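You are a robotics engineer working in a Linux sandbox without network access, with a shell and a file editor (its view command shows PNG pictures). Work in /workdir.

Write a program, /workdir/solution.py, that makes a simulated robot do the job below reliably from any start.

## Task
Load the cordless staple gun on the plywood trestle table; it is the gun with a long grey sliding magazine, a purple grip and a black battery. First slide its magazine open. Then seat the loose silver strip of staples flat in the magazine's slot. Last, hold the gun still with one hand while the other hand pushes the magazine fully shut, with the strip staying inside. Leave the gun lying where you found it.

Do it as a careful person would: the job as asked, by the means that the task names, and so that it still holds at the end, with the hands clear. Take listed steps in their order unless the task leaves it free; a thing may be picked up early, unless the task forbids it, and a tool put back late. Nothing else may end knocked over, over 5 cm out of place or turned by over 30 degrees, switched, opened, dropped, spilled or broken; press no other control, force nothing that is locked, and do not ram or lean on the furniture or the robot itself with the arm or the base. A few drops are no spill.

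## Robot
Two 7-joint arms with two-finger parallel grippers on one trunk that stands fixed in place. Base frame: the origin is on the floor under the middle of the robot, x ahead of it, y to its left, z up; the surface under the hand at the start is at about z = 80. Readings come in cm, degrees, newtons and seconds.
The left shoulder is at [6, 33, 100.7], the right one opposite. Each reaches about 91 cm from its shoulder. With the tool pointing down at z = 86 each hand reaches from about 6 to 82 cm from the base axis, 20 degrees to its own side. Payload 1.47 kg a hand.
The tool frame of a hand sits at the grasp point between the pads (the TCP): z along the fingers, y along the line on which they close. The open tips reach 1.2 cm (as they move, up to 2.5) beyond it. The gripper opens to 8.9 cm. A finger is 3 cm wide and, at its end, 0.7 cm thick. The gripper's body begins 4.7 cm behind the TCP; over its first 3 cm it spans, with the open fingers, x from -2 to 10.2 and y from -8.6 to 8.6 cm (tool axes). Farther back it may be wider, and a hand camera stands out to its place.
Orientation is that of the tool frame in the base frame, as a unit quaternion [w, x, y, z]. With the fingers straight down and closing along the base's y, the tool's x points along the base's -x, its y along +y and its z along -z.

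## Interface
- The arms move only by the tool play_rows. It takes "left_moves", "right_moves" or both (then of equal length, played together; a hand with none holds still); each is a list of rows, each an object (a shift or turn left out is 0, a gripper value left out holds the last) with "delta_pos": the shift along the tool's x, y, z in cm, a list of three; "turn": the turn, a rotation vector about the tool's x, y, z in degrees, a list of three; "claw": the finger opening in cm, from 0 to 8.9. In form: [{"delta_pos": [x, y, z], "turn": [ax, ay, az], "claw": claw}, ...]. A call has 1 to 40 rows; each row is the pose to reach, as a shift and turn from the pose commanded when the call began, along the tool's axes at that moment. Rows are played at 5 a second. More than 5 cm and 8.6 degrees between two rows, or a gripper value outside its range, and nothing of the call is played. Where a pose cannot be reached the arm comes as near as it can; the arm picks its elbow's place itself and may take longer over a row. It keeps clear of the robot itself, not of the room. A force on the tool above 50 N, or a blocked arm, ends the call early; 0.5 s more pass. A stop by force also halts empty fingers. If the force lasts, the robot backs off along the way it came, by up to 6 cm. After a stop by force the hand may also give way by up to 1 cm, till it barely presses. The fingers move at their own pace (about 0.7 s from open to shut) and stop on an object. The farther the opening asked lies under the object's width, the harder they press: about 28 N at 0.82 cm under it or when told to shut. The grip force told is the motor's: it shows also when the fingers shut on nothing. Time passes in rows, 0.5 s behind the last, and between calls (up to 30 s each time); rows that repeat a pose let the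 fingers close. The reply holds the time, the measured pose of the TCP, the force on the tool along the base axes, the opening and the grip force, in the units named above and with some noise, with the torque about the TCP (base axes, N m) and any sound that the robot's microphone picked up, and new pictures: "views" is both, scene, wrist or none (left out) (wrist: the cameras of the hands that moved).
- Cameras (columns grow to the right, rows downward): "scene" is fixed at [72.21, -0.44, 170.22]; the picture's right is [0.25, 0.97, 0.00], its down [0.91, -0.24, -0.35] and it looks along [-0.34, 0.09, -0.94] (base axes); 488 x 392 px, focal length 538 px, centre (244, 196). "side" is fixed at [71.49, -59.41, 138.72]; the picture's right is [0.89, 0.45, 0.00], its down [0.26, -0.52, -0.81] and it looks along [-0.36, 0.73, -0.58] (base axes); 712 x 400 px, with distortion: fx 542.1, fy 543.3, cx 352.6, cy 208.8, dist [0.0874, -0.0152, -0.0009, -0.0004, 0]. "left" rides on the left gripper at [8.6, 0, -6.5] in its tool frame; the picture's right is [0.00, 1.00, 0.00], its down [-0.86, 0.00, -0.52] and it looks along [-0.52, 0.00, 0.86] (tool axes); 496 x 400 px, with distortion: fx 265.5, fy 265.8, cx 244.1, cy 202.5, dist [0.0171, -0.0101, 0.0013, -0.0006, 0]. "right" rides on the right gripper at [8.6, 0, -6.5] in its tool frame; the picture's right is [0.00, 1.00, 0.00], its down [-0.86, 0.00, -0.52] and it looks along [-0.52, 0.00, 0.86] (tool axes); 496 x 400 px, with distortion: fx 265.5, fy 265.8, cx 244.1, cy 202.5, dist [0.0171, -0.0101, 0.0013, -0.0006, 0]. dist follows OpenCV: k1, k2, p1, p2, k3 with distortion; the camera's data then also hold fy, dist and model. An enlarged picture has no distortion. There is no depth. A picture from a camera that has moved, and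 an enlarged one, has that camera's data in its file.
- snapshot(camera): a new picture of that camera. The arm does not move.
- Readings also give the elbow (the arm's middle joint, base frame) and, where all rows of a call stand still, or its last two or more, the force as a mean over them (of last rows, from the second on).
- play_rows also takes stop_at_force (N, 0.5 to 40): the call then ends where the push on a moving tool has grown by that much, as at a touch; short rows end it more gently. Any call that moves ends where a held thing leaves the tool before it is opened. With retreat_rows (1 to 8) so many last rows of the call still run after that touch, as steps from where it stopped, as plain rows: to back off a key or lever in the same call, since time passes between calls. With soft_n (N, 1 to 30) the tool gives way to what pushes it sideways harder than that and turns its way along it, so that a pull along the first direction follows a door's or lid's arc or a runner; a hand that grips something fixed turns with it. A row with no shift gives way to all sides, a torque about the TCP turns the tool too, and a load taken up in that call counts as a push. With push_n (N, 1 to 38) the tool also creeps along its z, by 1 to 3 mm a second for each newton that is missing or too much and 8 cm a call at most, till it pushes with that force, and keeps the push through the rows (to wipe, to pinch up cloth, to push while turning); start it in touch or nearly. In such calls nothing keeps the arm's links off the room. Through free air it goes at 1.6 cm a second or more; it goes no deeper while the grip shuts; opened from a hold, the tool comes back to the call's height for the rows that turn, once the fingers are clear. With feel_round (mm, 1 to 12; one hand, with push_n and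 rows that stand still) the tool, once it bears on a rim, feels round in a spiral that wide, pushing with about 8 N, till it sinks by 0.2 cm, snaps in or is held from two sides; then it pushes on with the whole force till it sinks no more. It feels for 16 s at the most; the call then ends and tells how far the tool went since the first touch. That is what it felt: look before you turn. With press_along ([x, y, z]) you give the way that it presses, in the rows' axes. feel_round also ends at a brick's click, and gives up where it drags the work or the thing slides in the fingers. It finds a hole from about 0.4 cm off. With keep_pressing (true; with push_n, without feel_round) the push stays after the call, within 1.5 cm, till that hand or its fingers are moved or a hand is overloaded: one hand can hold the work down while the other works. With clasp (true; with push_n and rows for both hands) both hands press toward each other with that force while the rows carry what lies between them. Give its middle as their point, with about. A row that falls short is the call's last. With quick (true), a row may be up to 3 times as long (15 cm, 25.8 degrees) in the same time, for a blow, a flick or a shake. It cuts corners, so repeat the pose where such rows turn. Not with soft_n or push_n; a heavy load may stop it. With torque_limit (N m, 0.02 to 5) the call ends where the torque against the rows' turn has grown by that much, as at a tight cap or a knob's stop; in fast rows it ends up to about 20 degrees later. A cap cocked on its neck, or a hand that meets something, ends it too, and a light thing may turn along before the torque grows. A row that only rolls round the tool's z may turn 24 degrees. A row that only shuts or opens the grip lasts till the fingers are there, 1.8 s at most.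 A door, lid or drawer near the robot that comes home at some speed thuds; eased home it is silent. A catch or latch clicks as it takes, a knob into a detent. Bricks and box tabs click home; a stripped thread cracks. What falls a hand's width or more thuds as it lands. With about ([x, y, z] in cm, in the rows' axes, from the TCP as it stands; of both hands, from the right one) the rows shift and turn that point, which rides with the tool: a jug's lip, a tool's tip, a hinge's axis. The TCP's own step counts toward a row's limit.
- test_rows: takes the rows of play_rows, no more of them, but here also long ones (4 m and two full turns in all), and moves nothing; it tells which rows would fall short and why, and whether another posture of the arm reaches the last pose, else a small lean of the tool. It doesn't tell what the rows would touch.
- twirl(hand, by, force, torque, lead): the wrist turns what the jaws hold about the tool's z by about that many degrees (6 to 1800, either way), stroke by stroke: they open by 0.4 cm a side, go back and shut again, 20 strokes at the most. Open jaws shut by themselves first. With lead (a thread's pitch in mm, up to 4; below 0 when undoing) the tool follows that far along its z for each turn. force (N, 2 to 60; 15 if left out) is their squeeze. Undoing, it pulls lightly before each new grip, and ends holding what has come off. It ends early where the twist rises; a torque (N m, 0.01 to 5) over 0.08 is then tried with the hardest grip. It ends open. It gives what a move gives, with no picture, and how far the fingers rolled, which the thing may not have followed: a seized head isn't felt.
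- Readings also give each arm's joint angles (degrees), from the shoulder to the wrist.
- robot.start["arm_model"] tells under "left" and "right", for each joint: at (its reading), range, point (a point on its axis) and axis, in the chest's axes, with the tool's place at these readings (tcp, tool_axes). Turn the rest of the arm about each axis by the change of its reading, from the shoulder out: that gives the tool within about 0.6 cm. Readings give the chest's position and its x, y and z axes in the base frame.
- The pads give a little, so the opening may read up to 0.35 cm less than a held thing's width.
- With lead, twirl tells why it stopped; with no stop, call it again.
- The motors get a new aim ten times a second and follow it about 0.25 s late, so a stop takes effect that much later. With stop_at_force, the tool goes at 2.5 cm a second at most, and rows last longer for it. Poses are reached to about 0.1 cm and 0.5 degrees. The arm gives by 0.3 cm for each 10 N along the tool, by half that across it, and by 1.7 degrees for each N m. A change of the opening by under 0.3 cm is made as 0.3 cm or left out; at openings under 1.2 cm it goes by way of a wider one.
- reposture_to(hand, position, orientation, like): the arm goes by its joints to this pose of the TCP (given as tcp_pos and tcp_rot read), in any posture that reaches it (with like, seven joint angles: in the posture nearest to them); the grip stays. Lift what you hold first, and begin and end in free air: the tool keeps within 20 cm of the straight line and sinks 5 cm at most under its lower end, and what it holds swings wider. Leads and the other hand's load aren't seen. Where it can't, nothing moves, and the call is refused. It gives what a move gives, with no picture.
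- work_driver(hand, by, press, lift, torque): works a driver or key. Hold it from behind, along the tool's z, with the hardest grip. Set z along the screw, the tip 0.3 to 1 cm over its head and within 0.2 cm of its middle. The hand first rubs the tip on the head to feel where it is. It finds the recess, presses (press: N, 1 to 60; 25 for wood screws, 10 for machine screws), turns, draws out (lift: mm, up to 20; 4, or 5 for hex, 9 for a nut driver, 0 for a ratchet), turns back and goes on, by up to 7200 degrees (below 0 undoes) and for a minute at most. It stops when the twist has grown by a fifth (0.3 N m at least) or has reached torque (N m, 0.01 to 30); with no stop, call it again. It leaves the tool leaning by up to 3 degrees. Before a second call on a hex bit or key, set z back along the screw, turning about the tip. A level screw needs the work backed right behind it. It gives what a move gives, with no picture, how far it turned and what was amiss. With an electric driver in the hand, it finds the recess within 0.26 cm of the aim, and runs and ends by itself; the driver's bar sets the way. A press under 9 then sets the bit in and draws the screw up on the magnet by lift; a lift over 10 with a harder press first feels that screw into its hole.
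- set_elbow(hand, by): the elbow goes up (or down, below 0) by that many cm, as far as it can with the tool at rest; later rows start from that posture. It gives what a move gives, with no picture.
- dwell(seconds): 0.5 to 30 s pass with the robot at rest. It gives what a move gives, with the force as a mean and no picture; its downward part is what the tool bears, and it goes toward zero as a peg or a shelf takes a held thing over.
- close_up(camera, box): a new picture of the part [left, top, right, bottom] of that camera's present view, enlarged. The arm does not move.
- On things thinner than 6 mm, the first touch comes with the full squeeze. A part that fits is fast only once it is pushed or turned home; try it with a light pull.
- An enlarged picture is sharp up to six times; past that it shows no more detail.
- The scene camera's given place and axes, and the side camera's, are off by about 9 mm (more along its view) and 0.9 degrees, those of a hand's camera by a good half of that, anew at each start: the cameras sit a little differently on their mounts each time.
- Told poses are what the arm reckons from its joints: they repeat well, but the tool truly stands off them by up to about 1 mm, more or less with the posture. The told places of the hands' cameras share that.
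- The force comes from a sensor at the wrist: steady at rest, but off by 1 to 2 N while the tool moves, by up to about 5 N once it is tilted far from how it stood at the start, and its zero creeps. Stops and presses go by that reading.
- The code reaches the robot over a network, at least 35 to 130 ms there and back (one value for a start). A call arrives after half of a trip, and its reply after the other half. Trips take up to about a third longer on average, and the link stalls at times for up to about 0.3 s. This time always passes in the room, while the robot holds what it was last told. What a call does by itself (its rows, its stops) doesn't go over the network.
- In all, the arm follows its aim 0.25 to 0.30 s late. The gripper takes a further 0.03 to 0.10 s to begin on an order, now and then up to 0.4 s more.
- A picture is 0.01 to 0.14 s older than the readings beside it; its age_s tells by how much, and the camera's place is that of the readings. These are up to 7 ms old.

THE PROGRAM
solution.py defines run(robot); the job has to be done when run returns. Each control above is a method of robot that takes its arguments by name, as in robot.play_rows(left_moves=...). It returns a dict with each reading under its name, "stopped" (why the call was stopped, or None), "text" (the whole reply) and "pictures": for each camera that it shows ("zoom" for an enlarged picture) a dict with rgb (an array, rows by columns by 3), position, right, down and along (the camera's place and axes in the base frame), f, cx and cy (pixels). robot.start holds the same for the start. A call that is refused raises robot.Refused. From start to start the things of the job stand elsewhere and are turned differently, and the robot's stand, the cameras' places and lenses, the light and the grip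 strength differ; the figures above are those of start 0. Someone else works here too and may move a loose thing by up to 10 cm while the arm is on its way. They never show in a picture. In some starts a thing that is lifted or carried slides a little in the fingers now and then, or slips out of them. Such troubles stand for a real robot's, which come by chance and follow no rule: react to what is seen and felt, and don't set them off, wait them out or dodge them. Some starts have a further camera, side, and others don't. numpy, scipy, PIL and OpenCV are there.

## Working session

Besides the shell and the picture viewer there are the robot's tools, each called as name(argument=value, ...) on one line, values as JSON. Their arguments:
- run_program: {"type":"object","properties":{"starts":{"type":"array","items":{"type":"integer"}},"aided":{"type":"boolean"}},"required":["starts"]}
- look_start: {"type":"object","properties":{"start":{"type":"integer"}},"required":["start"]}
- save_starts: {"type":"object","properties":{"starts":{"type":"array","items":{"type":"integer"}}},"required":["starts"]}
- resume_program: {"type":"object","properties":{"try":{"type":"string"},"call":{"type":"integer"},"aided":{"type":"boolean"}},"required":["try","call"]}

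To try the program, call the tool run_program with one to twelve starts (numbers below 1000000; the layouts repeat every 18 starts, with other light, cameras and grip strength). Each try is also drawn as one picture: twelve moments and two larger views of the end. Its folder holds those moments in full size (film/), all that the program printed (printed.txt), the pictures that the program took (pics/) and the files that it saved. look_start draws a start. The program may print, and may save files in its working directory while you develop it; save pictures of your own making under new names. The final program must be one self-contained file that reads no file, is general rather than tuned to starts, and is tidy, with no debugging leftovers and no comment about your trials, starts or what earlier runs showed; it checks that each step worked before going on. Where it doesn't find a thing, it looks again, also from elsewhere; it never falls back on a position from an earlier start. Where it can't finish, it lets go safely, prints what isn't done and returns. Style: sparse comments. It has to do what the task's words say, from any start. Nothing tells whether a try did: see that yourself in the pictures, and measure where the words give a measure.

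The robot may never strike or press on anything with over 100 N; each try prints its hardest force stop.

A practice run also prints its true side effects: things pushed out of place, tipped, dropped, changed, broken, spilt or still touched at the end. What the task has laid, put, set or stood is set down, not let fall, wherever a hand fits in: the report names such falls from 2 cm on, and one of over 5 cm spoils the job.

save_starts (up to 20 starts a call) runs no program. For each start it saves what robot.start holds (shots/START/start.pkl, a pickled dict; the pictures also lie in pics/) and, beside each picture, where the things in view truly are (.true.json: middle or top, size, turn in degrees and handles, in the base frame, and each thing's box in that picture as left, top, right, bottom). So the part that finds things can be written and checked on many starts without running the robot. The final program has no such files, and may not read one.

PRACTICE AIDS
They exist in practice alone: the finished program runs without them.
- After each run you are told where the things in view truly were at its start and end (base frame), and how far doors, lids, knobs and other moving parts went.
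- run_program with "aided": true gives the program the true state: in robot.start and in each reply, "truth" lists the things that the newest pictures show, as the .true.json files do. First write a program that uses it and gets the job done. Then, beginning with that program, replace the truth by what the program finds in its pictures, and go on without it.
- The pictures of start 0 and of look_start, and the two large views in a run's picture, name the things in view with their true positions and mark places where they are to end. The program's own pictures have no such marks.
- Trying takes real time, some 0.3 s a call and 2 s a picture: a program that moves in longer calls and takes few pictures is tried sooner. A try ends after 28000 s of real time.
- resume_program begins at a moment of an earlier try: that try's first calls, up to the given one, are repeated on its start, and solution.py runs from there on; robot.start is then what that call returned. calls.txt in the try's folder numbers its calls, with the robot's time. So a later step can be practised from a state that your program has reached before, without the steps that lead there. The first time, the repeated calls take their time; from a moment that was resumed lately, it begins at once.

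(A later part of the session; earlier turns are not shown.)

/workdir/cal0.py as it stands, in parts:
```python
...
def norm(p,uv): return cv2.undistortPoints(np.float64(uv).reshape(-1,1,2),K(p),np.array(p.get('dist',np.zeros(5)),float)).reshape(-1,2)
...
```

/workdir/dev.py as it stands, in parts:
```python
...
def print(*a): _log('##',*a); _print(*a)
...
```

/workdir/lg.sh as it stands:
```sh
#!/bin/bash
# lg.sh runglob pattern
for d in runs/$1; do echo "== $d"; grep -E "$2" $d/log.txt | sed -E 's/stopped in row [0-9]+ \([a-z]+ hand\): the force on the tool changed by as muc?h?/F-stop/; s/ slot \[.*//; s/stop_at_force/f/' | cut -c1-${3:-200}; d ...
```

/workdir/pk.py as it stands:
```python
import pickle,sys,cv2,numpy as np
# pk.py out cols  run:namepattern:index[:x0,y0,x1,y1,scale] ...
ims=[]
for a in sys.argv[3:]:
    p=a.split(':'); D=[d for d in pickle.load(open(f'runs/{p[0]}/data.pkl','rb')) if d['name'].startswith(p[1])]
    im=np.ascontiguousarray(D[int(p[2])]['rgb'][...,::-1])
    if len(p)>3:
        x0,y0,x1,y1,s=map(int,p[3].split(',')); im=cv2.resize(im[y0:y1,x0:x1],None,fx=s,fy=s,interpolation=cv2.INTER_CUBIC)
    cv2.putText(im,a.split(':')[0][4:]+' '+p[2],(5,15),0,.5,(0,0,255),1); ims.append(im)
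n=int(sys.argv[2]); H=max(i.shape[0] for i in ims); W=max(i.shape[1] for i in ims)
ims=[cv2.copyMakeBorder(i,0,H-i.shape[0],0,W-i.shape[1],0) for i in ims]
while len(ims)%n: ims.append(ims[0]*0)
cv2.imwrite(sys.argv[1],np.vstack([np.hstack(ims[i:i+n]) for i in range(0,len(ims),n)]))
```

run_program(starts=[18,19,20,22,23,27], aided=true)

```text
start 18: the program ran to its end; ended at 268 s after 169 calls; force stops 0; side effects: none; picture: runs/030_start18/film.png
truly, at the start (base frame, cm): staple gun magazine middle [52.9, -5.7, 83.3], slid to 0.0 (shut 0.0, open 11.0); staple strip middle [62.7, 20.3, 80.4], turned 5.0 degrees; staple gun magazine top [52.9, -7.5, 82.5], turned 90.0 degrees; staple gun middle [47.2, -9.6, 82.6], turned -180.0 degrees; staple gun trigger middle [44.0, -12.0, 82.2], slid to -0.0 (shut 0.0, open 0.7); stapler safety nose middle [56.3, -18.2, 82.6], slid to -0.0 (shut 0.0, open 0.8); staple gun battery release catch middle [41.1, 4.4, 85.2], turned to -0.0 degrees (shut 0.0, open 10.0); seam roller wheel middle [40.0, 33.0, 81.9], turned to 0.0 degrees (shut 0.0, open 360.0); staple gun battery middle [41.1, 3.4, 82.6], turned -180.0 degrees; blue underlay piece middle [67.0, -9.0, 81.9], turned 90.0 degrees; plywood subfloor panel middle [67.0, -9.0, 80.9], turned 90.0 degrees; blistered cork panel middle [55.0, 45.0, 80.7], turned 90.0 degrees; seam roller middle [37.9, 46.3, 81.5], turned 90.0 degrees
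truly, at the end (base frame, cm): staple gun magazine middle [52.8, -5.8, 83.3], slid to 0.0 (shut 0.0, open 11.0); staple strip middle [53.1, -7.4, 83.1], turned -89.0 degrees; staple gun magazine top [52.8, -7.6, 82.5], turned 90.0 degrees; staple gun middle [47.1, -9.8, 82.6], turned -180.0 degrees; staple gun trigger middle [43.9, -12.1, 82.2], slid to -0.0 (shut 0.0, open 0.7); staple gun battery release catch middle [40.9, 4.3, 85.2], turned to -0.0 degrees (shut 0.0, open 10.0); staple gun battery middle [40.9, 3.3, 82.6], turned -180.0 degrees; stapler safety nose middle [56.2, -18.3, 82.6], slid to -0.0 (shut 0.0, open 0.8); blue underlay piece middle [67.0, -9.0, 81.9], turned 90.0 degrees; plywood subfloor panel middle [67.0, -9.0, 80.9], turned 90.0 degrees; damp pine board middle [83.0, -7.0, 80.9], turned 90.0 degrees
truly, parts that move: staple gun magazine slides from 0 (shut) to 110 (open) mm: 0 at the start, 0 to 110 on the way, 0 at the end; staple gun trigger slides from 0 (shut) to 7 (open) mm: -0 at the start, -0 to -0 on the way, -0 at the end; stapler safety nose slides from 0 (shut) to 8 (open) mm: -0 at the start, -0 to -0 on the way, -0 at the end; staple gun battery release catch turns from 0 (shut) to 10 (open) degrees: -0 at the start, -0 to -0 on the way, -0 at the end; seam roller wheel turns from 0 (shut) to 360 (open) degrees: 0 at the start, 0 to 0 on the way, 0 at the end; glue gun battery release catch turns from 0 (shut) to 10 (open) degrees: -0 at the start, -0 to -0 on the way, -0 at the end; sander pad turns from 0 (shut) to 360 (open) degrees: 0 at the start, 0 to 0 on the way, 0 at the end
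Setback: the strip is no longer where it was
Setback: test drop
Setback: the strip lay on its side
Setback: test drop
Setback: the strip did not lie flat in the slot
The gun is loaded and shut.

start 19: the program ran to its end; ended at 363 s after 219 calls; force stops 1, the hardest at 72 N; side effects: none; picture: runs/030_start19/film.png
truly, at the start (base frame, cm): staple gun magazine middle [47.9, -15.7, 83.3], slid to 0.0 (shut 0.0, open 11.0); staple strip middle [54.2, 10.5, 80.4], turned -69.0 degrees; staple gun magazine top [47.9, -17.5, 82.5], turned 90.0 degrees; staple gun middle [42.2, -19.6, 82.6], turned -180.0 degrees; staple gun trigger middle [39.0, -22.0, 82.2], slid to -0.0 (shut 0.0, open 0.7); stapler safety nose middle [51.3, -28.2, 82.6], slid to -0.0 (shut 0.0, open 0.8); staple gun battery release catch middle [36.1, -5.6, 85.2], turned to -0.0 degrees (shut 0.0, open 10.0); staple gun battery middle [36.1, -6.6, 82.6], turned -180.0 degrees; blue underlay piece middle [62.0, -19.0, 81.9], turned 90.0 degrees; plywood subfloor panel middle [62.0, -19.0, 80.9], turned 90.0 degrees; seam roller wheel middle [35.0, 23.0, 81.9], turned to 0.0 degrees (shut 0.0, open 360.0); blistered cork panel middle [50.0, 35.0, 80.7], turned 90.0 degrees; damp pine board middle [78.0, -17.0, 80.9], turned 90.0 degrees; seam roller middle [32.9, 36.3, 81.5], turned 90.0 degrees
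truly, at the end (base frame, cm): staple gun magazine middle [47.5, -15.5, 83.3], slid to 0.0 (shut 0.0, open 11.0); staple strip middle [47.7, -16.8, 83.1], turned -89.0 degrees; staple gun magazine top [47.5, -17.2, 82.5], turned 92.0 degrees; staple gun middle [41.8, -19.6, 82.6], turned -178.0 degrees; staple gun trigger middle [38.8, -22.0, 82.2], slid to -0.0 (shut 0.0, open 0.7); staple gun battery release catch middle [35.4, -5.6, 85.2], turned to -0.0 degrees (shut 0.0, open 10.0); staple gun battery middle [35.4, -6.6, 82.6], turned -178.0 degrees; stapler safety nose middle [51.2, -27.9, 82.6], slid to -0.0 (shut 0.0, open 0.8); blue underlay piece middle [62.0, -19.0, 81.9], turned 90.0 degrees; plywood subfloor panel middle [62.0, -19.0, 80.9], turned 90.0 degrees; damp pine board middle [78.0, -17.0, 80.9], turned 90.0 degrees
truly, parts that move: staple gun magazine slides from 0 (shut) to 110 (open) mm: 0 at the start, 0 to 110 on the way, 0 at the end; staple gun trigger slides from 0 (shut) to 7 (open) mm: -0 at the start, -0 to -0 on the way, -0 at the end; stapler safety nose slides from 0 (shut) to 8 (open) mm: -0 at the start, -0 to -0 on the way, -0 at the end; staple gun battery release catch turns from 0 (shut) to 10 (open) degrees: -0 at the start, -0 to -0 on the way, -0 at the end; seam roller wheel turns from 0 (shut) to 360 (open) degrees: 0 at the start, 0 to 0 on the way, 0 at the end
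Setback: test drop
Setback: the strip was not found
Setback: test drop
Setback: the strip did not lie flat in the slot
The gun is loaded and shut.

start 20: the program ran to its end; ended at 437 s after 276 calls; force stops 0; side effects: none; picture: runs/030_start20/film.png
truly, at the start (base frame, cm): staple gun magazine middle [52.9, -10.7, 83.3], slid to 0.0 (shut 0.0, open 11.0); staple strip middle [56.9, 12.7, 80.4], turned 45.0 degrees; staple gun magazine top [52.9, -12.5, 82.5], turned 90.0 degrees; staple gun middle [47.1, -14.7, 82.6], turned 180.0 degrees; seam roller wheel middle [40.0, 28.0, 81.9], turned to 0.0 degrees (shut 0.0, open 360.0); staple gun battery release catch middle [41.1, -0.6, 85.2], turned to -0.0 degrees (shut 0.0, open 10.0); staple gun battery middle [41.1, -1.6, 82.6], turned 180.0 degrees; staple gun trigger middle [44.0, -17.0, 82.2], slid to -0.0 (shut 0.0, open 0.7); blistered cork panel middle [55.0, 40.0, 80.7], turned 90.0 degrees; stapler safety nose middle [56.2, -23.3, 82.6], slid to -0.0 (shut 0.0, open 0.8); seam roller middle [37.9, 41.3, 81.5], turned 90.0 degrees; bare baseboard piece middle [72.9, 35.0, 80.6], turned 90.0 degrees; blue underlay piece middle [67.0, -14.0, 81.9], turned 90.0 degrees; plywood subfloor panel middle [67.0, -14.0, 80.9], turned 90.0 degrees
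truly, at the end (base frame, cm): staple gun magazine middle [52.8, -10.6, 83.3], slid to 0.0 (shut 0.0, open 11.0); staple strip middle [53.2, -12.1, 83.1], turned 91.0 degrees; staple gun magazine top [52.8, -12.4, 82.5], turned 90.0 degrees; staple gun middle [47.1, -14.6, 82.6], turned -180.0 degrees; staple gun trigger middle [43.9, -16.9, 82.2], slid to -0.0 (shut 0.0, open 0.7); staple gun battery release catch middle [40.9, -0.5, 85.2], turned to -0.0 degrees (shut 0.0, open 10.0); staple gun battery middle [40.9, -1.5, 82.6], turned -180.0 degrees; stapler safety nose middle [56.2, -23.1, 82.6], slid to -0.0 (shut 0.0, open 0.8); blue underlay piece middle [67.0, -14.0, 81.9], turned 90.0 degrees; plywood subfloor panel middle [67.0, -14.0, 80.9], turned 90.0 degrees; damp pine board middle [83.0, -12.0, 80.9], turned 90.0 degrees
truly, parts that move: staple gun magazine slides from 0 (shut) to 110 (open) mm: 0 at the start, 0 to 110 on the way, 0 at the end; seam roller wheel turns from 0 (shut) to 360 (open) degrees: 0 at the start, 0 to 0 on the way, 0 at the end; staple gun battery release catch turns from 0 (shut) to 10 (open) degrees: -0 at the start, -0 to -0 on the way, -0 at the end; staple gun trigger slides from 0 (shut) to 7 (open) mm: -0 at the start, -0 to -0 on the way, -0 at the end; stapler safety nose slides from 0 (shut) to 8 (open) mm: -0 at the start, -0 to -0 on the way, -0 at the end; sander pad turns from 0 (shut) to 360 (open) degrees: 0 at the start, 0 to 0 on the way, 0 at the end
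Setback: test drop
Setback: the fingers met something beside the strip
Setback: the fingers met something beside the strip
Setback: test drop
Setback: the strip did not lie flat in the slot
Setback: the strip was not found
Setback: test drop
The gun is loaded and shut.

start 22: the program ran to its end; ended at 419 s after 281 calls; force stops 0; side effects: none; picture: runs/030_start22/film.png
truly, at the start (base frame, cm): staple gun magazine middle [47.9, -5.7, 83.3], slid to 0.0 (shut 0.0, open 11.0); staple strip middle [52.5, 18.8, 80.4], turned -78.0 degrees; staple gun magazine top [47.9, -7.5, 82.5], turned 90.0 degrees; staple gun middle [42.1, -9.7, 82.6], turned 180.0 degrees; staple gun battery release catch middle [36.1, 4.4, 85.2], turned to -0.0 degrees (shut 0.0, open 10.0); staple gun battery middle [36.1, 3.4, 82.6], turned 180.0 degrees; staple gun trigger middle [39.0, -12.0, 82.2], slid to -0.0 (shut 0.0, open 0.7); seam roller wheel middle [35.0, 33.0, 81.9], turned to 0.0 degrees (shut 0.0, open 360.0); stapler safety nose middle [51.2, -18.3, 82.6], slid to -0.0 (shut 0.0, open 0.8); blue underlay piece middle [62.0, -9.0, 81.9], turned 90.0 degrees; plywood subfloor panel middle [62.0, -9.0, 80.9], turned 90.0 degrees; blistered cork panel middle [50.0, 45.0, 80.7], turned 90.0 degrees; seam roller middle [32.9, 46.3, 81.5], turned 90.0 degrees
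truly, at the end (base frame, cm): staple gun magazine middle [47.7, -3.5, 83.3], slid to 2.2 (shut 0.0, open 11.0); staple strip middle [54.5, 0.2, 80.4], turned -91.0 degrees; staple gun magazine top [47.8, -5.2, 82.5], turned 90.0 degrees; staple gun middle [42.1, -9.6, 82.6], turned -180.0 degrees; blue underlay piece middle [62.5, -9.1, 81.9], turned 88.0 degrees; plywood subfloor panel middle [62.4, -9.1, 80.9], turned 88.0 degrees; staple gun battery release catch middle [35.9, 4.4, 85.2], turned to -0.0 degrees (shut 0.0, open 10.0); staple gun battery middle [35.9, 3.4, 82.6], turned -180.0 degrees; stapler safety nose middle [51.2, -18.1, 82.6], slid to -0.0 (shut 0.0, open 0.8); staple gun trigger middle [38.9, -12.0, 82.2], slid to -0.0 (shut 0.0, open 0.7); damp pine board middle [78.0, -7.0, 80.9], turned 90.0 degrees; seam roller wheel middle [35.0, 33.0, 81.9], turned to 0.0 degrees (shut 0.0, open 360.0); cordless orbital sander middle [91.0, -13.0, 87.5], turned -180.0 degrees
truly, parts that move: staple gun magazine slides from 0 (shut) to 110 (open) mm: 0 at the start, 0 to 110 on the way, 22 at the end; staple gun battery release catch turns from 0 (shut) to 10 (open) degrees: -0 at the start, -0 to -0 on the way, -0 at the end; staple gun trigger slides from 0 (shut) to 7 (open) mm: -0 at the start, -0 to -0 on the way, -0 at the end; seam roller wheel turns from 0 (shut) to 360 (open) degrees: 0 at the start, 0 to 0 on the way, 0 at the end; stapler safety nose slides from 0 (shut) to 8 (open) mm: -0 at the start, -0 to -0 on the way, -0 at the end; sander pad turns from 0 (shut) to 360 (open) degrees: 0 at the start, 0 to 0 on the way, 0 at the end
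Setback: test drop
Setback: there is no room for the fingers beside the strip
Setback: the strip lay on its side
Setback: the strip is no longer where it was
Setback: the fingers met something beside the strip
Setback: the fingers met something beside the strip
Setback: the fingers met something beside the strip
Setback: the fingers met something beside the strip
Setback: the fingers met something beside the strip
Setback: the fingers met something beside the strip
Setback: the fingers met something beside the strip
Setback: the fingers met something beside the strip
Setback: the fingers met something beside the strip
Setback: the fingers met something beside the strip
The gun is not loaded and shut: the fingers met something beside the strip.

start 23: the program ran to its end; ended at 190 s after 120 calls; force stops 0; side effects: none; picture: runs/030_start23/film.png
truly, at the start (base frame, cm): staple gun magazine middle [57.9, -10.7, 83.3], slid to 0.0 (shut 0.0, open 11.0); staple strip middle [51.8, 12.2, 80.4], turned 79.0 degrees; staple gun magazine top [57.9, -12.5, 82.5], turned 90.0 degrees; staple gun middle [52.2, -14.6, 82.6], turned -180.0 degrees; seam roller wheel middle [45.0, 28.0, 81.9], turned to 0.0 degrees (shut 0.0, open 360.0); staple gun battery release catch middle [46.1, -0.6, 85.2], turned to -0.0 degrees (shut 0.0, open 10.0); staple gun battery middle [46.1, -1.6, 82.6], turned -180.0 degrees; staple gun trigger middle [49.0, -17.0, 82.2], slid to -0.0 (shut 0.0, open 0.7); seam roller middle [42.9, 41.3, 81.5], turned 90.0 degrees; blistered cork panel middle [60.0, 40.0, 80.7], turned 90.0 degrees; stapler safety nose middle [61.3, -23.2, 82.6], slid to -0.0 (shut 0.0, open 0.8)
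truly, at the end (base frame, cm): staple gun magazine middle [57.8, -10.7, 83.3], slid to 0.0 (shut 0.0, open 11.0); staple strip middle [57.4, -12.4, 83.1], turned 91.0 degrees; staple gun magazine top [57.8, -12.4, 82.5], turned 90.0 degrees; staple gun middle [52.1, -14.6, 82.6], turned -180.0 degrees; staple gun trigger middle [49.0, -17.0, 82.2], slid to -0.0 (shut 0.0, open 0.7); staple gun battery release catch middle [46.0, -0.6, 85.2], turned to -0.0 degrees (shut 0.0, open 10.0); staple gun battery middle [46.0, -1.6, 82.6], turned -180.0 degrees; stapler safety nose middle [61.2, -23.2, 82.6], slid to -0.0 (shut 0.0, open 0.8); blue underlay piece middle [72.0, -14.0, 81.9], turned 90.0 degrees; plywood subfloor panel middle [72.0, -14.0, 80.9], turned 90.0 degrees; damp pine board middle [88.0, -12.0, 80.9], turned 90.0 degrees
truly, parts that move: staple gun magazine slides from 0 (shut) to 110 (open) mm: 0 at the start, 0 to 110 on the way, 0 at the end; seam roller wheel turns from 0 (shut) to 360 (open) degrees: 0 at the start, 0 to 0 on the way, 0 at the end; staple gun battery release catch turns from 0 (shut) to 10 (open) degrees: -0 at the start, -0 to -0 on the way, -0 at the end; staple gun trigger slides from 0 (shut) to 7 (open) mm: -0 at the start, -0 to -0 on the way, -0 at the end; stapler safety nose slides from 0 (shut) to 8 (open) mm: -0 at the start, -0 to -0 on the way, -0 at the end
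Setback: the strip is no longer where it was
Setback: test drop
Setback: test drop
The gun is loaded and shut.

start 27: the program ran to its end; ended at 525 s after 312 calls; force stops 0; side effects: none; picture: runs/030_start27/film.png
truly, at the start (base frame, cm): staple gun magazine middle [57.9, -5.7, 83.3], slid to 0.0 (shut 0.0, open 11.0); staple strip middle [61.3, 15.1, 80.4], turned 125.0 degrees; staple gun magazine top [57.9, -7.5, 82.5], turned 90.0 degrees; staple gun middle [52.2, -9.6, 82.6], turned -180.0 degrees; staple gun trigger middle [49.0, -12.0, 82.2], slid to -0.0 (shut 0.0, open 0.7); stapler safety nose middle [61.3, -18.2, 82.6], slid to -0.0 (shut 0.0, open 0.8); staple gun battery release catch middle [46.1, 4.4, 85.2], turned to -0.0 degrees (shut 0.0, open 10.0); staple gun battery middle [46.1, 3.4, 82.6], turned -180.0 degrees; seam roller wheel middle [45.0, 33.0, 81.9], turned to 0.0 degrees (shut 0.0, open 360.0); blue underlay piece middle [72.0, -9.0, 81.9], turned 90.0 degrees; plywood subfloor panel middle [72.0, -9.0, 80.9], turned 90.0 degrees
truly, at the end (base frame, cm): staple gun magazine middle [57.3, -5.1, 83.3], slid to 0.0 (shut 0.0, open 11.0); staple strip middle [57.6, -6.5, 83.1], turned 88.0 degrees; staple gun magazine top [57.4, -6.8, 82.5], turned 92.0 degrees; staple gun middle [51.8, -9.2, 82.6], turned -178.0 degrees; staple gun trigger middle [48.7, -11.7, 82.2], slid to -0.0 (shut 0.0, open 0.7); staple gun battery release catch middle [45.1, 4.6, 85.2], turned to -0.0 degrees (shut 0.0, open 10.0); staple gun battery middle [45.2, 3.6, 82.6], turned -178.0 degrees; stapler safety nose middle [61.2, -17.4, 82.6], slid to -0.0 (shut 0.0, open 0.8); blue underlay piece middle [72.0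, -9.0, 81.9], turned 90.0 degrees; plywood subfloor panel middle [72.0, -9.0, 80.9], turned 90.0 degrees; damp pine board middle [88.0, -7.0, 80.9], turned 90.0 degrees
truly, parts that move: staple gun magazine slides from 0 (shut) to 110 (open) mm: 0 at the start, 0 to 110 on the way, 0 at the end; staple gun trigger slides from 0 (shut) to 7 (open) mm: -0 at the start, -0 to -0 on the way, -0 at the end; stapler safety nose slides from 0 (shut) to 8 (open) mm: -0 at the start, -0 to -0 on the way, -0 at the end; staple gun battery release catch turns from 0 (shut) to 10 (open) degrees: -0 at the start, -0 to -0 on the way, -0 at the end; seam roller wheel turns from 0 (shut) to 360 (open) degrees: 0 at the start, 0 to 0 on the way, 0 at the end
Setback: test drop
Setback: the strip was not found
Setback: test drop
Setback: the strip was not found
Setback: test drop
The gun is loaded and shut.
```

```bash
cd /workdir && ./lg.sh '030*' 'DROP|uncover|pick_strip|tip_over|feel_slot' 120 | sed -E "s/(pick_strip|uncover_strip|tip_over_[a-z_]+) (P.*|None) T strip/\1/"; grep -n -B6 -A3 -E "above 50|over 50|[5-9][0-9](\.[0-9])? N" runs/030_start19/log.txt | cut -c1-220 | head -30
```

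```text
== runs/030_start18
t99.0 pick_strip ([60.7, 14.6, 80.4], -1.0, 0)
## DROP at 1.62 -> [ 6.6 11.7  0.5] -80.0 90
t145.6 tip_over_on_table ([59.5, 4.2, 80.4], -80.0, 180)
t171.6 pick_strip ([59.5, 4.2, 80.4], -81.0, 180)
## DROP at 1.44 -> [ 1.3 11.6  4.7] -89.0 180
t194.8 feel_slot 1.49 T strip ([54.1, 4.1, 84.7], -89.0, 180)
t213.1 tip_over_in_slot ([52.9, 4.1, 83.1], -89.0, 0)
t230.5 feel_slot 0.71 T strip ([52.9, 4.1, 83.1], -89.0, 0)
== runs/030_start19
t69.0 pick_strip ([54.1, 10.5, 80.4], -69.0, 0)
## DROP at 1.68 -> [ 2.2 11.4  0.7] -71.0 180
t203.3 pick_strip ([49.8, -5.8, 80.4], -71.0, 180)
t211.4 uncover_strip ([52.6, -6.3, 80.4], -89.0, 180)
t265.1 pick_strip ([52.5, -6.3, 80.4], -89.0, 180)
## DROP at 1.0 -> [ 0.4 11.6  3.5] -89.0 90
t289.4 feel_slot 1.01 T strip ([47.6, -5.5, 83.2], -89.0, 90)
t308.1 tip_over_in_slot ([47.4, -5.5, 83.1], -89.0, 0)
t325.6 feel_slot 0.74 T strip ([47.4, -5.5, 83.1], -89.0, 0)
== runs/030_start20
t73.8 pick_strip ([56.8, 12.8, 80.4], 46.0, 0)
## DROP at 1.69 -> [ 6.8 11.3  0.5] 92.0 180
t151.6 pick_strip ([59.5, -1.0, 80.4], 92.0, 180)
## DROP at 1.2 -> [ 1.2 11.4  4.8] 90.0 180
t175.1 feel_slot 1.51 T strip ([54.1, -0.9, 84.7], 90.0, 180)
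t193.3 tip_over_in_slot ([54.2, -0.9, 84.8], 90.0, 165)
t314.2 pick_strip ([54.6, -1.4, 80.4], 115.0, 180)
t322.4 uncover_strip ([58.0, -1.5, 80.4], 90.0, 180)
t375.7 pick_strip ([57.9, -1.5, 80.4], 91.0, 180)
## DROP at 0.57 -> [ 0.5 11.4  3.2] 91.0 180
t400.0 feel_slot 0.68 T strip ([53.1, -0.8, 83.1], 91.0, 180)
== runs/030_start22
t74.0 pick_strip ([52.4, 18.8, 80.4], -78.0, 0)
## DROP at 1.9 -> [ 3.1 11.7  0.6] -92.0 90
t162.8 tip_over_on_table ([51.0, 4.3, 80.4], -92.0, 0)
== runs/030_start23
t93.4 pick_strip ([43.2, 14.4, 80.4], 87.0, 0)
## DROP at 1.65 -> [ 7.2 12.4  0.4] 82.0 180
t127.8 pick_strip ([65.0, 0.2, 80.4], 82.0, 180)
## DROP at 0.9 -> [-0.5 11.3  3.1] 91.0 0
t152.5 feel_slot 0.69 T strip ([57.3, -1.0, 83.1], 91.0, 0)
== runs/030_start27
t70.2 pick_strip ([61.3, 15.1, 80.4], 126.0, 0)
## DROP at 1.58 -> [ 2.1 11.5  0.6] 122.0 180
t205.4 pick_strip ([59.8, 4.3, 80.4], 121.0, 180)
t213.7 uncover_strip ([62.8, 3.8, 80.4], 91.0, 180)
t264.7 pick_strip ([62.7, 3.9, 80.4], 90.0, 180)
## DROP at 1.5 -> [ 1.5 11.3  5.4] 92.0 180
t397.5 pick_strip ([59.6, 3.9, 80.4], 115.0, 179)
t406.1 uncover_strip ([62.4, 4.2, 80.4], 92.0, 180)
t461.5 pick_strip ([62.4, 4.2, 80.4], 92.0, 180)
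## DROP at 0.85 -> [ 0.2 11.4  3.3] 88.0 0
t486.1 feel_slot 0.74 T strip ([57.1, 4.7, 83.1], 88.0, 0)
1:t10.5 left {} [45.85, -16.16, 103.35] F [-0.1, 0.4, 0.2] gap 8.88 None ['left hand out of reach, approached as far as the arm can: row 4 (row 4: the arm is stretched; short by 2.2 cm and 3.0 degrees)'] 
2-t19.8 fit_gun (Gun[47.91, -17.42, 79.73, 0.3, -0.03], [-0.05, 0.08, 0.43, -0.34, 0.14, -0.44], 0.89) 
3-t25.4 gun_still_there True T strip ([54.2, 10.5, 80.4], -69.0, 0) slot [47.9, -17.5, 82.5] 0.0
4-t29.8 fit_gun (Gun[47.78, -17.46, 79.73, 0.01, 0.04], [-0.05, 0.08, 0.43, -0.34, 0.14, -0.44], 0.60) 
--
33-t108.5 spot_strips ((P[33.97, 32.71, 80.28]y99p0.0, 0.63), (P[26.33, 10.64, 80.13]y90p0.0, 0.26), (P[18.5, 21.7, 80.13]y92p0.0, 0.14)) 
34-t112.8 spot_strips ((P[33.55, 27.83, 80.28]y15p0.0, 0.23), (P[43.84, 27.59, 80.13]y91p0.0, 0.00), (P[33.99, 43.17, 80.28]y83p0.0, 0.00)) 
35-t112.8 hover_over None T strip ([49.8, -5.8, 80.4], -71.0, 180) slot [47.6, -6.3, 82.5] 11.0
36-t118.0 spot_strips ((P[49.86, -5.81, 80.13]y108p0.0, 0.54), (P[49.66, -9.02, 80.13]y102p0.0, 0.30), (P[44.67, -6.8, 80.28]y90p0.0, 0.21)) 
37-t121.8 spot_strips ((P[56.05, -27.06, 80.28]y104p0.0, 0.00), (P[56.21, -11.79, 80.13]y97p0.0, 0.00), (P[45.41, -15.73, 80.28]y93p0.0, 0.00)) 
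38-t126.0 unwind [ 34  14  44  91 -35  75  85] [ 79  11  -9  92 -23  71  78]
39:t128.2 left {} [54.47, -9.32, 108.43] F [0.2, 0.1, -0.4] gap 8.85 None ['left hand out of reach, approached as far as the arm can: row 7 (row 7: the arm is stretched; short by 1.3 cm and 1.0 degrees)'] 
40-t128.2 spot_strips ((P[49.7, -5.69, 80.13]y108p0.0, 0.36), (P[48.67, -4.68, 80.13]y95p0.0, 0.16), (P[56.01, -11.24, 80.13]y81p0.0, 0.14)) 
41-t133.0 spot_strips ((P[47.22, -0.32, 80.13]y6p0.0, 0.00), (P[50.71, 0.41, 80.13]y5p0.0, 0.00), (P[56.16, -11.35, 80.13]y76p0.0, 0.00)) 
42-t137.6 spot_strips ((P[33.95, 32.5, 80.13]y100p0.0, 0.50), (P[33.12, 42.06, 80.13]y92p0.0, 0.29), (P[31.69, 27.36, 80.28]y12p0.0, 0.29)) 
--
101-t314.6 open_magazine None T strip ([47.4, -5.5, 83.1], -89.0, 0) slot [47.2, -6.1, 82.5] 11.0
102-t324.4 left {'stop_at_force': 2} [47.14, -6.08, 85.93] F [0.5, -0.1, 0.7] gap 0.0 stopped in row 17 (left hand): the force on the tool changed by as muc [] 
103-t325.6 feel_slot 0.74 T strip ([47.4, -5.5, 83.1], -89.0, 0) slot [47.2, -6.1, 82.5] 11.0
104-t332.2 gun_still_there True T strip ([47.4, -5.5, 83.1], -89.0, 0) slot [47.2, -6.1, 82.5] 11.0
105-t336.8 fit_gun (Gun[47.43, -17.15, 79.73, 1.65, 10.98], [-0.05, 0.08, 0.43, -0.34, 0.14, -0.44], 0.80) 
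106-t336.8 hold_gun None T strip ([47.4, -5.5, 83.1], -89.0, 0) slot [47.2, -6.1, 82.5] 11.0
107:t350.6 left {'stop_at_force': 15} [47.69, -11.79, 86.92] F [0.8, 12.4, 1.5] gap 1.73 None ['heard: click'] 
108-t359.8 fit_gun (Gun[47.52, -17.24, 79.73, 1.64, 0.03], [-0.05, 0.08, 0.43, -0.34, 0.14, -0.44], 0.93) 
109-t359.8 shut_magazine None T strip ([47.7, -16.8, 83.1], -89.0, 0) slot [47.5, -17.2, 82.5] 0.0
110-t361.4 look_into_slot (0.89, -0.37, 1.00) T strip ([47.7, -16.8, 83.1], -89.0, 0) slot [47.5, -17.2, 82.5] 0.0
```

```bash
cd /workdir && ./lg.sh '030_start22' "DROP|hover_over|##|left \{|confirm_strip P" 170 | sed -n '8,52p'
```

```text
## DROP at 1.9 -> [ 3.1 11.7  0.6] -92.0 90
## Setback: test drop
t96.6 hover_over (P[50.86, 4.27, 80.46]y89p0.0, (88.52, 0.20, 2.00, -0.62)) T strip ([50.9, 4.3, 80.5], -92.0, 90)
## Setback: there is no room for the fingers beside the strip
t143.8 hover_over (P[50.83, 4.27, 80.46]y88p0.0, (88.24, 0.20, 3.00, 1.97)) T strip ([50.9, 4.3, 80.5], -92.0, 90)
t148.7 confirm_strip P[50.79, 4.3, 80.46]y88p0.0 T strip ([50.9, 4.3, 80.5], -92.0, 90)
t152.4 left {'f': 3} [50.78, 4.98, 82.79] F [-0.2, -0.6, 0.5] gap 3.04 F-stop [] 
t153.4 confirm_strip P[50.83, 4.31, 80.46]y88p0.0 T strip ([50.9, 4.3, 80.5], -92.0, 90)
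## Setback: the strip lay on its side
t178.0 hover_over (P[50.99, 4.32, 80.31]y88p0.0, (87.89, 0.20, 3.00, 2.00)) T strip ([51.0, 4.3, 80.4], -92.0, 0)
## Setback: the strip is no longer where it was
t196.9 hover_over (P[54.44, 0.21, 80.31]y88p0.0, (88.38, 0.20, 2.00, 0.75)) T strip ([54.5, 0.2, 80.4], -91.0, 0)
t201.9 confirm_strip P[54.38, 0.19, 80.31]y89p0.0 T strip ([54.5, 0.2, 80.4], -91.0, 0)
t204.7 left {'f': 3} [54.44, 0.86, 83.74] F [-0.6, -0.8, 0.7] gap 2.04 F-stop [] 
## Setback: the fingers met something beside the strip
t220.0 hover_over (P[54.45, 0.2, 80.31]y88p0.0, (88.23, -1.20, 2.00, 0.73)) T strip ([54.5, 0.2, 80.4], -91.0, 0)
t224.9 confirm_strip P[54.4, 0.25, 80.31]y88p0.0 T strip ([54.5, 0.2, 80.4], -91.0, 0)
t227.9 left {'f': 3} [54.37, -0.47, 83.58] F [-0.6, -1.0, 0.9] gap 2.04 F-stop [] 
## Setback: the fingers met something beside the strip
t243.3 hover_over (P[54.46, 0.2, 80.31]y89p0.0, (88.79, 1.20, 2.00, 0.85)) T strip ([54.5, 0.2, 80.4], -91.0, 0)
t248.1 confirm_strip P[54.37, 0.17, 80.31]y89p0.0 T strip ([54.5, 0.2, 80.4], -91.0, 0)
t251.2 left {'f': 3} [54.46, 1.87, 83.57] F [-0.3, -0.9, 0.5] gap 1.96 F-stop [] 
## Setback: the fingers met something beside the strip
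t266.4 hover_over (P[54.4, 0.18, 80.31]y88p0.0, (88.31, 2.40, 3.00, 0.74)) T strip ([54.5, 0.2, 80.4], -91.0, 0)
t271.2 confirm_strip P[54.38, 0.23, 80.31]y89p0.0 T strip ([54.5, 0.2, 80.4], -91.0, 0)
t274.1 left {'f': 3} [54.42, 3.16, 83.66] F [-0.3, -0.6, 0.5] gap 3.0 F-stop [] 
## Setback: the fingers met something beside the strip
t288.0 hover_over (P[54.45, 0.23, 80.31]y89p0.0, (88.50, -2.40, 2.00, 0.72)) T strip ([54.5, 0.2, 80.4], -91.0, 0)
t292.6 confirm_strip P[54.39, 0.23, 80.31]y89p0.0 T strip ([54.5, 0.2, 80.4], -91.0, 0)
t295.7 left {'f': 3} [54.28, -1.67, 83.54] F [-0.6, -0.9, 0.6] gap 2.0 F-stop [] 
## Setback: the fingers met something beside the strip
t315.6 hover_over (P[54.44, 0.26, 80.31]y88p0.0, (88.40, -3.40, 3.00, 0.53)) T strip ([54.5, 0.2, 80.4], -91.0, 0)
t320.2 confirm_strip P[54.44, 0.27, 80.31]y88p0.0 T strip ([54.5, 0.2, 80.4], -91.0, 0)
t323.1 left {'f': 3} [54.34, -2.62, 83.66] F [-0.2, -0.9, 0.0] gap 2.96 F-stop [] 
## Setback: the fingers met something beside the strip
t336.9 hover_over (P[54.42, 0.21, 80.31]y88p0.0, (88.36, 3.40, 3.00, 1.60)) T strip ([54.5, 0.2, 80.4], -91.0, 0)
t341.7 confirm_strip P[54.4, 0.15, 80.31]y89p0.0 T strip ([54.5, 0.2, 80.4], -91.0, 0)
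t345.0 left {'f': 3} [54.51, 4.05, 83.3] F [0.1, -0.4, -0.2] gap 3.0 F-stop [] 
## Setback: the fingers met something beside the strip
t359.3 hover_over (P[54.45, 0.2, 80.31]y88p0.0, (88.46, 0.20, 2.00, 0.77)) T strip ([54.5, 0.2, 80.4], -91.0, 0)
t364.3 confirm_strip P[54.43, 0.22, 80.31]y89p0.0 T strip ([54.5, 0.2, 80.4], -91.0, 0)
t367.4 left {'f': 3} [54.49, 0.89, 83.55] F [-0.5, -0.4, 0.0] gap 1.96 F-stop [] 
## Setback: the fingers met something beside the strip
t382.8 hover_over (P[54.45, 0.21, 80.31]y88p0.0, (88.34, -1.20, 2.00, 0.72)) T strip ([54.5, 0.2, 80.4], -91.0, 0)
t387.9 confirm_strip P[54.37, 0.29, 80.31]y88p0.0 T strip ([54.5, 0.2, 80.4], -91.0, 0)
```

```bash
cd /workdir && grep -E "^t[0-9.]+ (left|right) " runs/030_start19/log.txt | grep -v -E "changed by|out of reach|click" | cut -c1-220; grep -n -i -E "force|blocked" runs/030_start19/printed.txt runs/030_start19/calls.txt | head -5; ./lg.sh 030_start19 '^t(20|21|22)[0-9]\.' 200 | head -14; ./lg.sh '030_start20' "hover_over|##|left \{" 170 | sed -n '5,14p'; python pk.py v1.png 3 030_start22:confirm:4 030_start22:hover:5 030_start27:look_into:2 030_start20:look_into:2 030_start20:look_into:4 030_start27:look_into:0
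```

```text
== runs/030_start19
t200.6 left {'f': 3} [49.56, -5.08, 82.72] F [0.3, 0.3, 0.7] gap 3.0 F-stop [] 
t201.7 confirm_strip P[49.73, -5.68, 80.13]y109p0.0 T strip ([49.8, -5.8, 80.4], -71.0, 180)
t203.3 pick_strip P[0.1, 0.0, 2.53]y180p-12.0 T strip ([49.8, -5.8, 80.4], -71.0, 180)
t205.8 fetch_strip P[0.1, 0.0, 2.53]y180p-12.0 T strip ([52.6, -6.3, 82.8], -89.0, 179)
t208.6 left {'f': 2.5} [52.59, -5.55, 82.87] F [0.3, 0.1, 0.8] gap 1.07 F-stop [] 
t211.4 uncover_strip None T strip ([52.6, -6.3, 80.4], -89.0, 180)
t218.0 gun_still_there True T strip ([52.6, -6.3, 80.4], -89.0, 180)
t222.6 fit_gun (Gun[47.55, -17.16, 79.73, 1.18, 2.27], [-0.05, 0.08, 0.43, -0.34, 0.14, -0.44], 0.62) 
t222.6 hold_gun None T strip ([52.6, -6.3, 80.4], -89.0, 180)
t70.9 left {'f': 3} [57.45, 13.35, 82.77] F [-0.6, -0.2, 1.3] gap 3.0 F-stop [] 
## DROP at 1.69 -> [ 6.8 11.3  0.5] 92.0 180
## Setback: test drop
t96.5 hover_over (P[59.56, -0.89, 80.27]y93p0.0, (92.51, 0.20, 3.00, 0.94)) T strip ([59.6, -1.0, 80.4], 92.0, 180)
t103.7 left {'f': 3} [59.67, -0.17, 84.12] F [-0.3, -0.7, 1.3] gap 3.0 F-stop [] 
## Setback: the fingers met something beside the strip
t121.5 hover_over (P[59.61, -0.85, 80.27]y92p0.0, (92.35, -1.20, 3.00, 1.00)) T strip ([59.6, -1.0, 80.4], 92.0, 180)
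t127.8 left {'f': 4} [59.73, -1.52, 84.37] F [-0.4, 0.3, 1.8] gap 2.96 F-stop [] 
## Setback: the fingers met something beside the strip
t140.9 hover_over (P[59.58, -0.83, 80.27]y93p0.0, (92.68, 1.20, 3.00, 0.93)) T strip ([59.6, -1.0, 80.4], 92.0, 180)
```

View /workdir/v1.png

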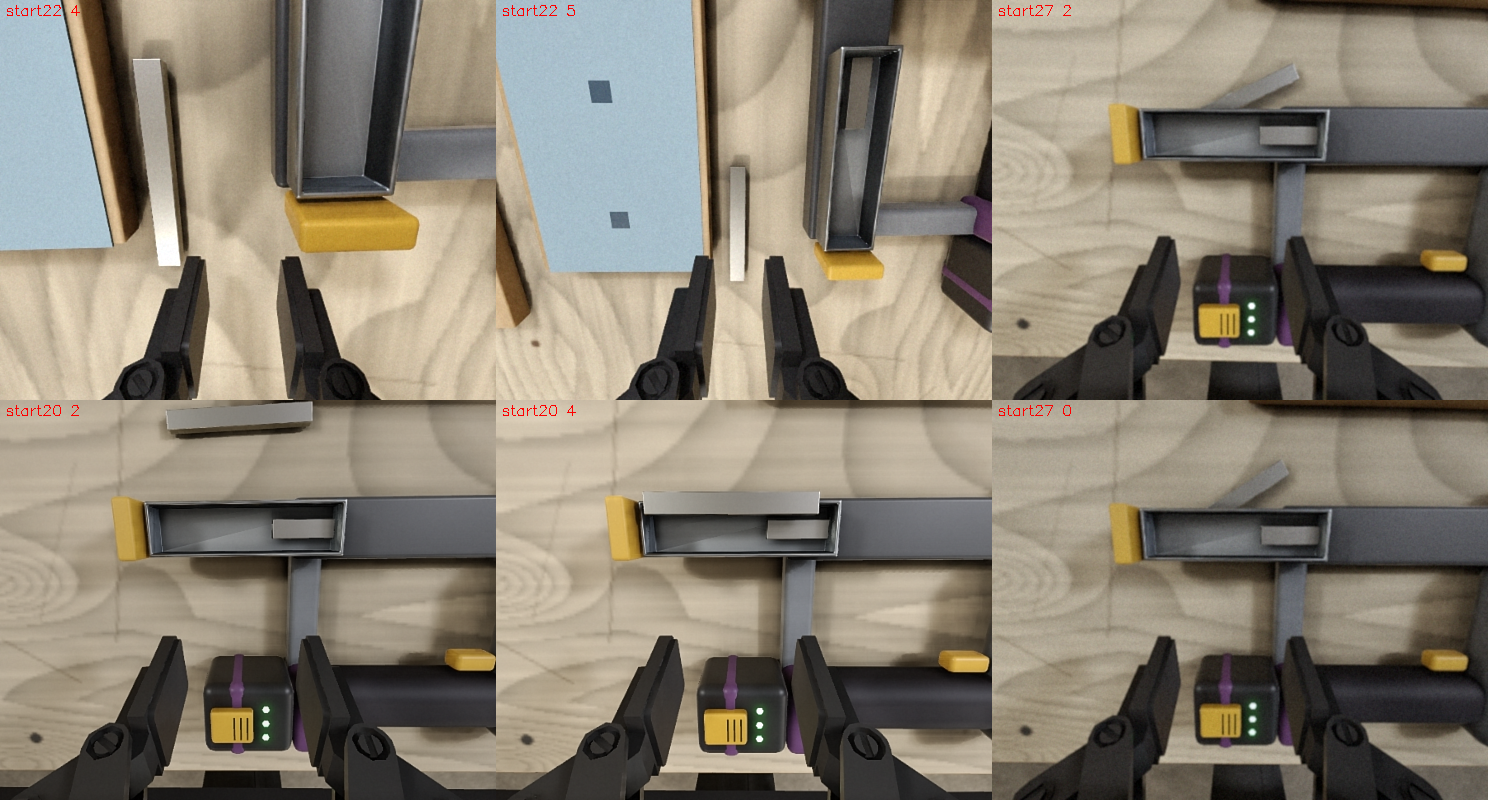

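```bash
cd /workdir && ./lg.sh 030_start19 '^t[0-9.]+ (left|right) |DROP|Setback' 135 | grep -v 'None \[.left hand out' | cut -c1-135; ls runs/030_start19; cat runs/030_start19/printed.txt | tail -4
```

```text
== runs/030_start19
t41.8 left {'f': 6} [47.69, 0.22, 87.1] F [-0.5, -1.3, 0.3] gap 1.52 F-stop [] 
t66.4 left {'f': 3} [53.9, 11.27, 82.71] F [0.0, 0.2, 0.6] gap 3.05 F-stop [] 
## DROP at 1.68 -> [ 2.2 11.4  0.7] -71.0 180
## Setback: test drop
t142.2 left {} [35.23, -26.89, 108.5] F [-0.1, 5.1, 3.0] gap 8.12 stopped in row 14 (left hand): the force on the tool passed its limit
## Setback: the strip was not found
t200.6 left {'f': 3} [49.56, -5.08, 82.72] F [0.3, 0.3, 0.7] gap 3.0 F-stop [] 
t208.6 left {'f': 2.5} [52.59, -5.55, 82.87] F [0.3, 0.1, 0.8] gap 1.07 F-stop [] 
t233.5 left {'f': 6} [47.13, 0.39, 87.06] F [-0.2, -1.5, 0.6] gap 1.52 F-stop [] 
t262.2 left {'f': 3} [52.51, -5.6, 82.72] F [0.2, 0.0, 1.0] gap 3.0 F-stop [] 
## DROP at 1.0 -> [ 0.4 11.6  3.5] -89.0 90
## Setback: test drop
t288.1 left {'f': 2} [47.23, -6.01, 86.2] F [0.5, 0.2, 1.0] gap 0.0 F-stop [] 
## Setback: the strip did not lie flat in the slot
t324.4 left {'f': 2} [47.14, -6.08, 85.93] F [0.5, -0.1, 0.7] gap 0.0 F-stop [] 
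t350.6 left {'f': 15} [47.69, -11.79, 86.92] F [0.8, 12.4, 1.5] gap 1.73 None ['heard: click'] 
calls.txt
data.pkl
film
film.png
joints.pkl
log.txt
pics
printed.txt
solution.py
Setback: the strip was not found
Setback: test drop
Setback: the strip did not lie flat in the slot
The gun is loaded and shut.
```

```bash
cd /workdir && ls runs/030_start19/film | head -20; python - <<'E'
import pickle,glob,numpy as np
for d in sorted(glob.glob('runs/02[4589]*')+glob.glob('runs/030*')):
    J=pickle.load(open(d+'/joints.pkl','rb')); P={}; best=(99,)
    for n,f,q,mg,p,y in J:
        P[n]=p
        if len(P)==2 and P['right'][1]<-36:
            best=min(best,(round(float(np.linalg.norm(P['left']-P['right'])),1),f))
    print(d[-2:],best,end=' ')
import cv2
a=cv2.imread('start0/pics/000_side.png'); b=cv2.imread('start0/pics/000_scene.png')
f=sorted(glob.glob('runs/030_start19/film/*'))
c=cv2.imread([x for x in f if 'png' in x or 'jpg' in x][4])
cv2.imwrite('v1.png',np.hstack([cv2.resize(i,(int(i.shape[1]*400/i.shape[0]),400)) for i in (a,b,c)]))
E
```

```text
00_0s.png
01_20s.png
02_44s.png
03_63s.png
04_89s.png
05_113s.png
06_145s.png
07_172s.png
08_215s.png
09_254s.png
10_315s.png
11_363s.png
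18 (23.7, 'measure_gun') 19 (15.5, 'measure_gun') 20 (16.8, 'measure_gun') 21 (22.4, 'measure_gun') 22 (24.5, 'measure_gun') 23 (19.0, 'measure_gun') 24 (14.1, 'measure_gun') 25 (14.2, 'measure_gun') 26 (14.7, 'measure_gun') 27 (23.3, 'measure_gun') 28 (13.8, 'measure_gun') 29 (25.4, 'measure_gun') 26 (14.7, 'measure_gun') 30 (19.1, 'measure_gun') 31 (16.9, 'unwind') 32 (24.4, 'measure_gun') 33 (19.3, 'measure_gun') 34 (19.1, 'measure_gun') 35 (23.8, 'measure_gun') 39 (22.6, 'measure_gun') 42 (14.2, 'measure_gun') 43 (13.8, 'measure_gun') 57 (24.1, 'measure_gun') 60 (14.5, 'measure_gun') 61 (14.9, 'measure_gun') 78 (14.8, 'measure_gun') 79 (14.1, 'measure_gun') 18 (23.7, 'measure_gun') 19 (11.7, 'strip_searches') 20 (12.5, 'strip_searches') 22 (24.5, 'measure_gun') 23 (19.0, 'measure_gun') 27 (16.5, 'strip_searches') 
```

View /workdir/v1.png

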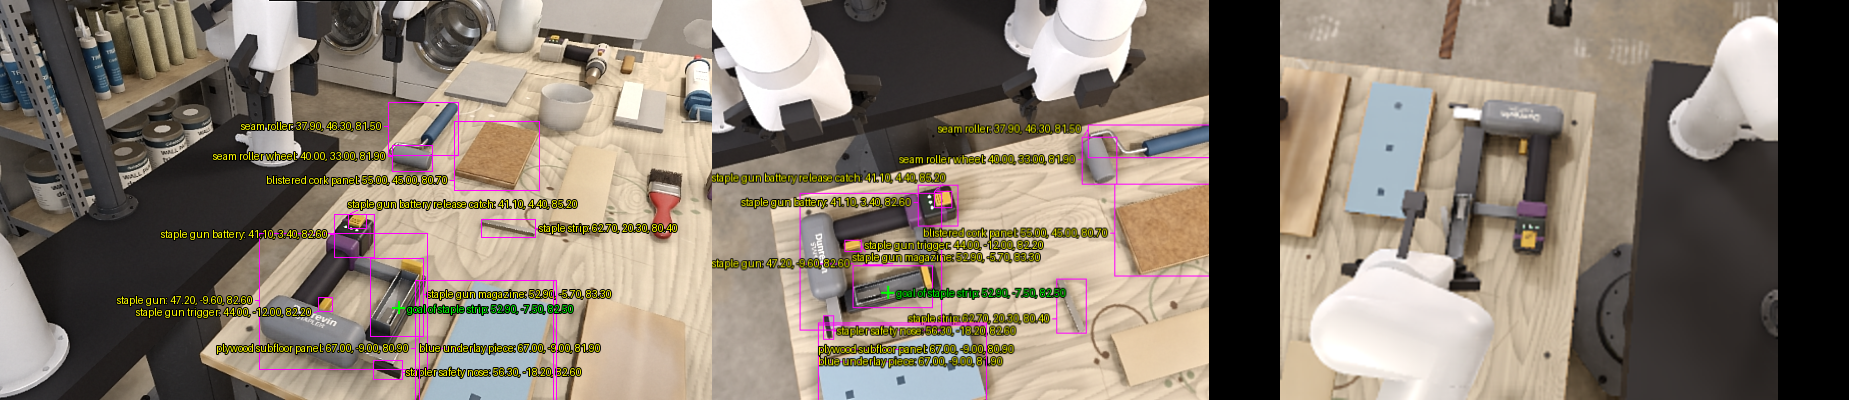

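```bash
cd /workdir && for d in runs/02[04589]* runs/030*; do grep -m1 fit_gun $d/log.txt | sed -E 's/.*Gun\[[^,]*,[^,]*, ([^,]*),.*\], ([0-9.]+)\).*/\1\/\2/' ; done | sort | tr '\n' ' '; echo; grep -h "left {'stop_at_force': 3}" runs/02[4589]*/log.txt | sed -E 's/.*, ([0-9.]+)\] F .*/\1/' | sort | tr '\n' ' '; echo; grep -h fit_gun runs/02[4589]*/log.txt | sed -E 's/.*\], ([0-9.]+)\).*/\1/' | sort | head -20 | tr '\n' ' '; echo;  grep -h "fit confirm" runs/02[4589]*/log.txt | sed -E 's/.*, ([0-9.]+)\).*/\1/' | sort | head -24 | tr '\n' ' '; echo; grep -h "fit check_hold" runs/02[4589]*/log.txt | sed -E 's/.*, ([0-9.]+)\).*/\1/' | sort | head -10 | tr '\n' ' '; echo; grep -h "feel_slot" runs/02[4589]*/log.txt runs/030*/log.txt| cut -d' ' -f3 | sort | tr '\n' ' '
```

```text
79.73/0.89 79.8/0.86 79.81/0.93 79.83/0.88 79.83/0.89 79.84/0.92 79.85/0.92 79.87/0.90 79.87/0.93 79.87/0.95 79.89/0.90 79.89/0.92 79.89/0.95 79.9/0.91 79.9/0.93 79.91/0.89 79.91/0.94 79.91/0.95 79.92/0.89 79.92/0.92 79.93/0.91 79.94/0.89 79.94/0.92 79.95/0.92 79.96/0.90 79.96/0.90 79.96/0.92 79.96/0.92 79.97/0.89 79.98/0.92 79.99/0.91 79.99/0.94 80.0/0.92 80.0/0.92 80.01/0.91 80.03/0.91 80.08/0.93 80.09/0.88 80.18/0.91 
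82.66 82.67 82.7 82.7 82.7 82.71 82.72 82.73 82.74 82.74 82.74 82.74 82.75 82.75 82.75 82.75 82.75 82.76 82.76 82.76 82.76 82.76 82.76 82.77 82.77 82.77 82.78 82.78 82.78 82.78 82.79 82.79 82.84 
0.51 0.54 0.54 0.55 0.55 0.56 0.56 0.56 0.57 0.57 0.57 0.57 0.58 0.59 0.59 0.59 0.59 0.60 0.60 0.60 
0.02 0.02 0.04 0.07 0.08 0.18 0.18 0.29 0.30 0.66 0.70 0.71 0.71 0.72 0.72 0.73 0.74 0.75 0.75 0.75 0.76 0.76 0.76 0.77 
0.79 0.81 0.84 0.84 0.84 0.84 0.85 0.85 0.86 0.86 
0.68 0.68 0.69 0.69 0.70 0.70 0.71 0.71 0.71 0.71 0.71 0.71 0.71 0.71 0.71 0.72 0.72 0.72 0.73 0.73 0.73 0.73 0.73 0.74 0.74 0.74 0.74 0.75 0.75 0.76 0.76 0.77 1.01 1.49 1.51 
```

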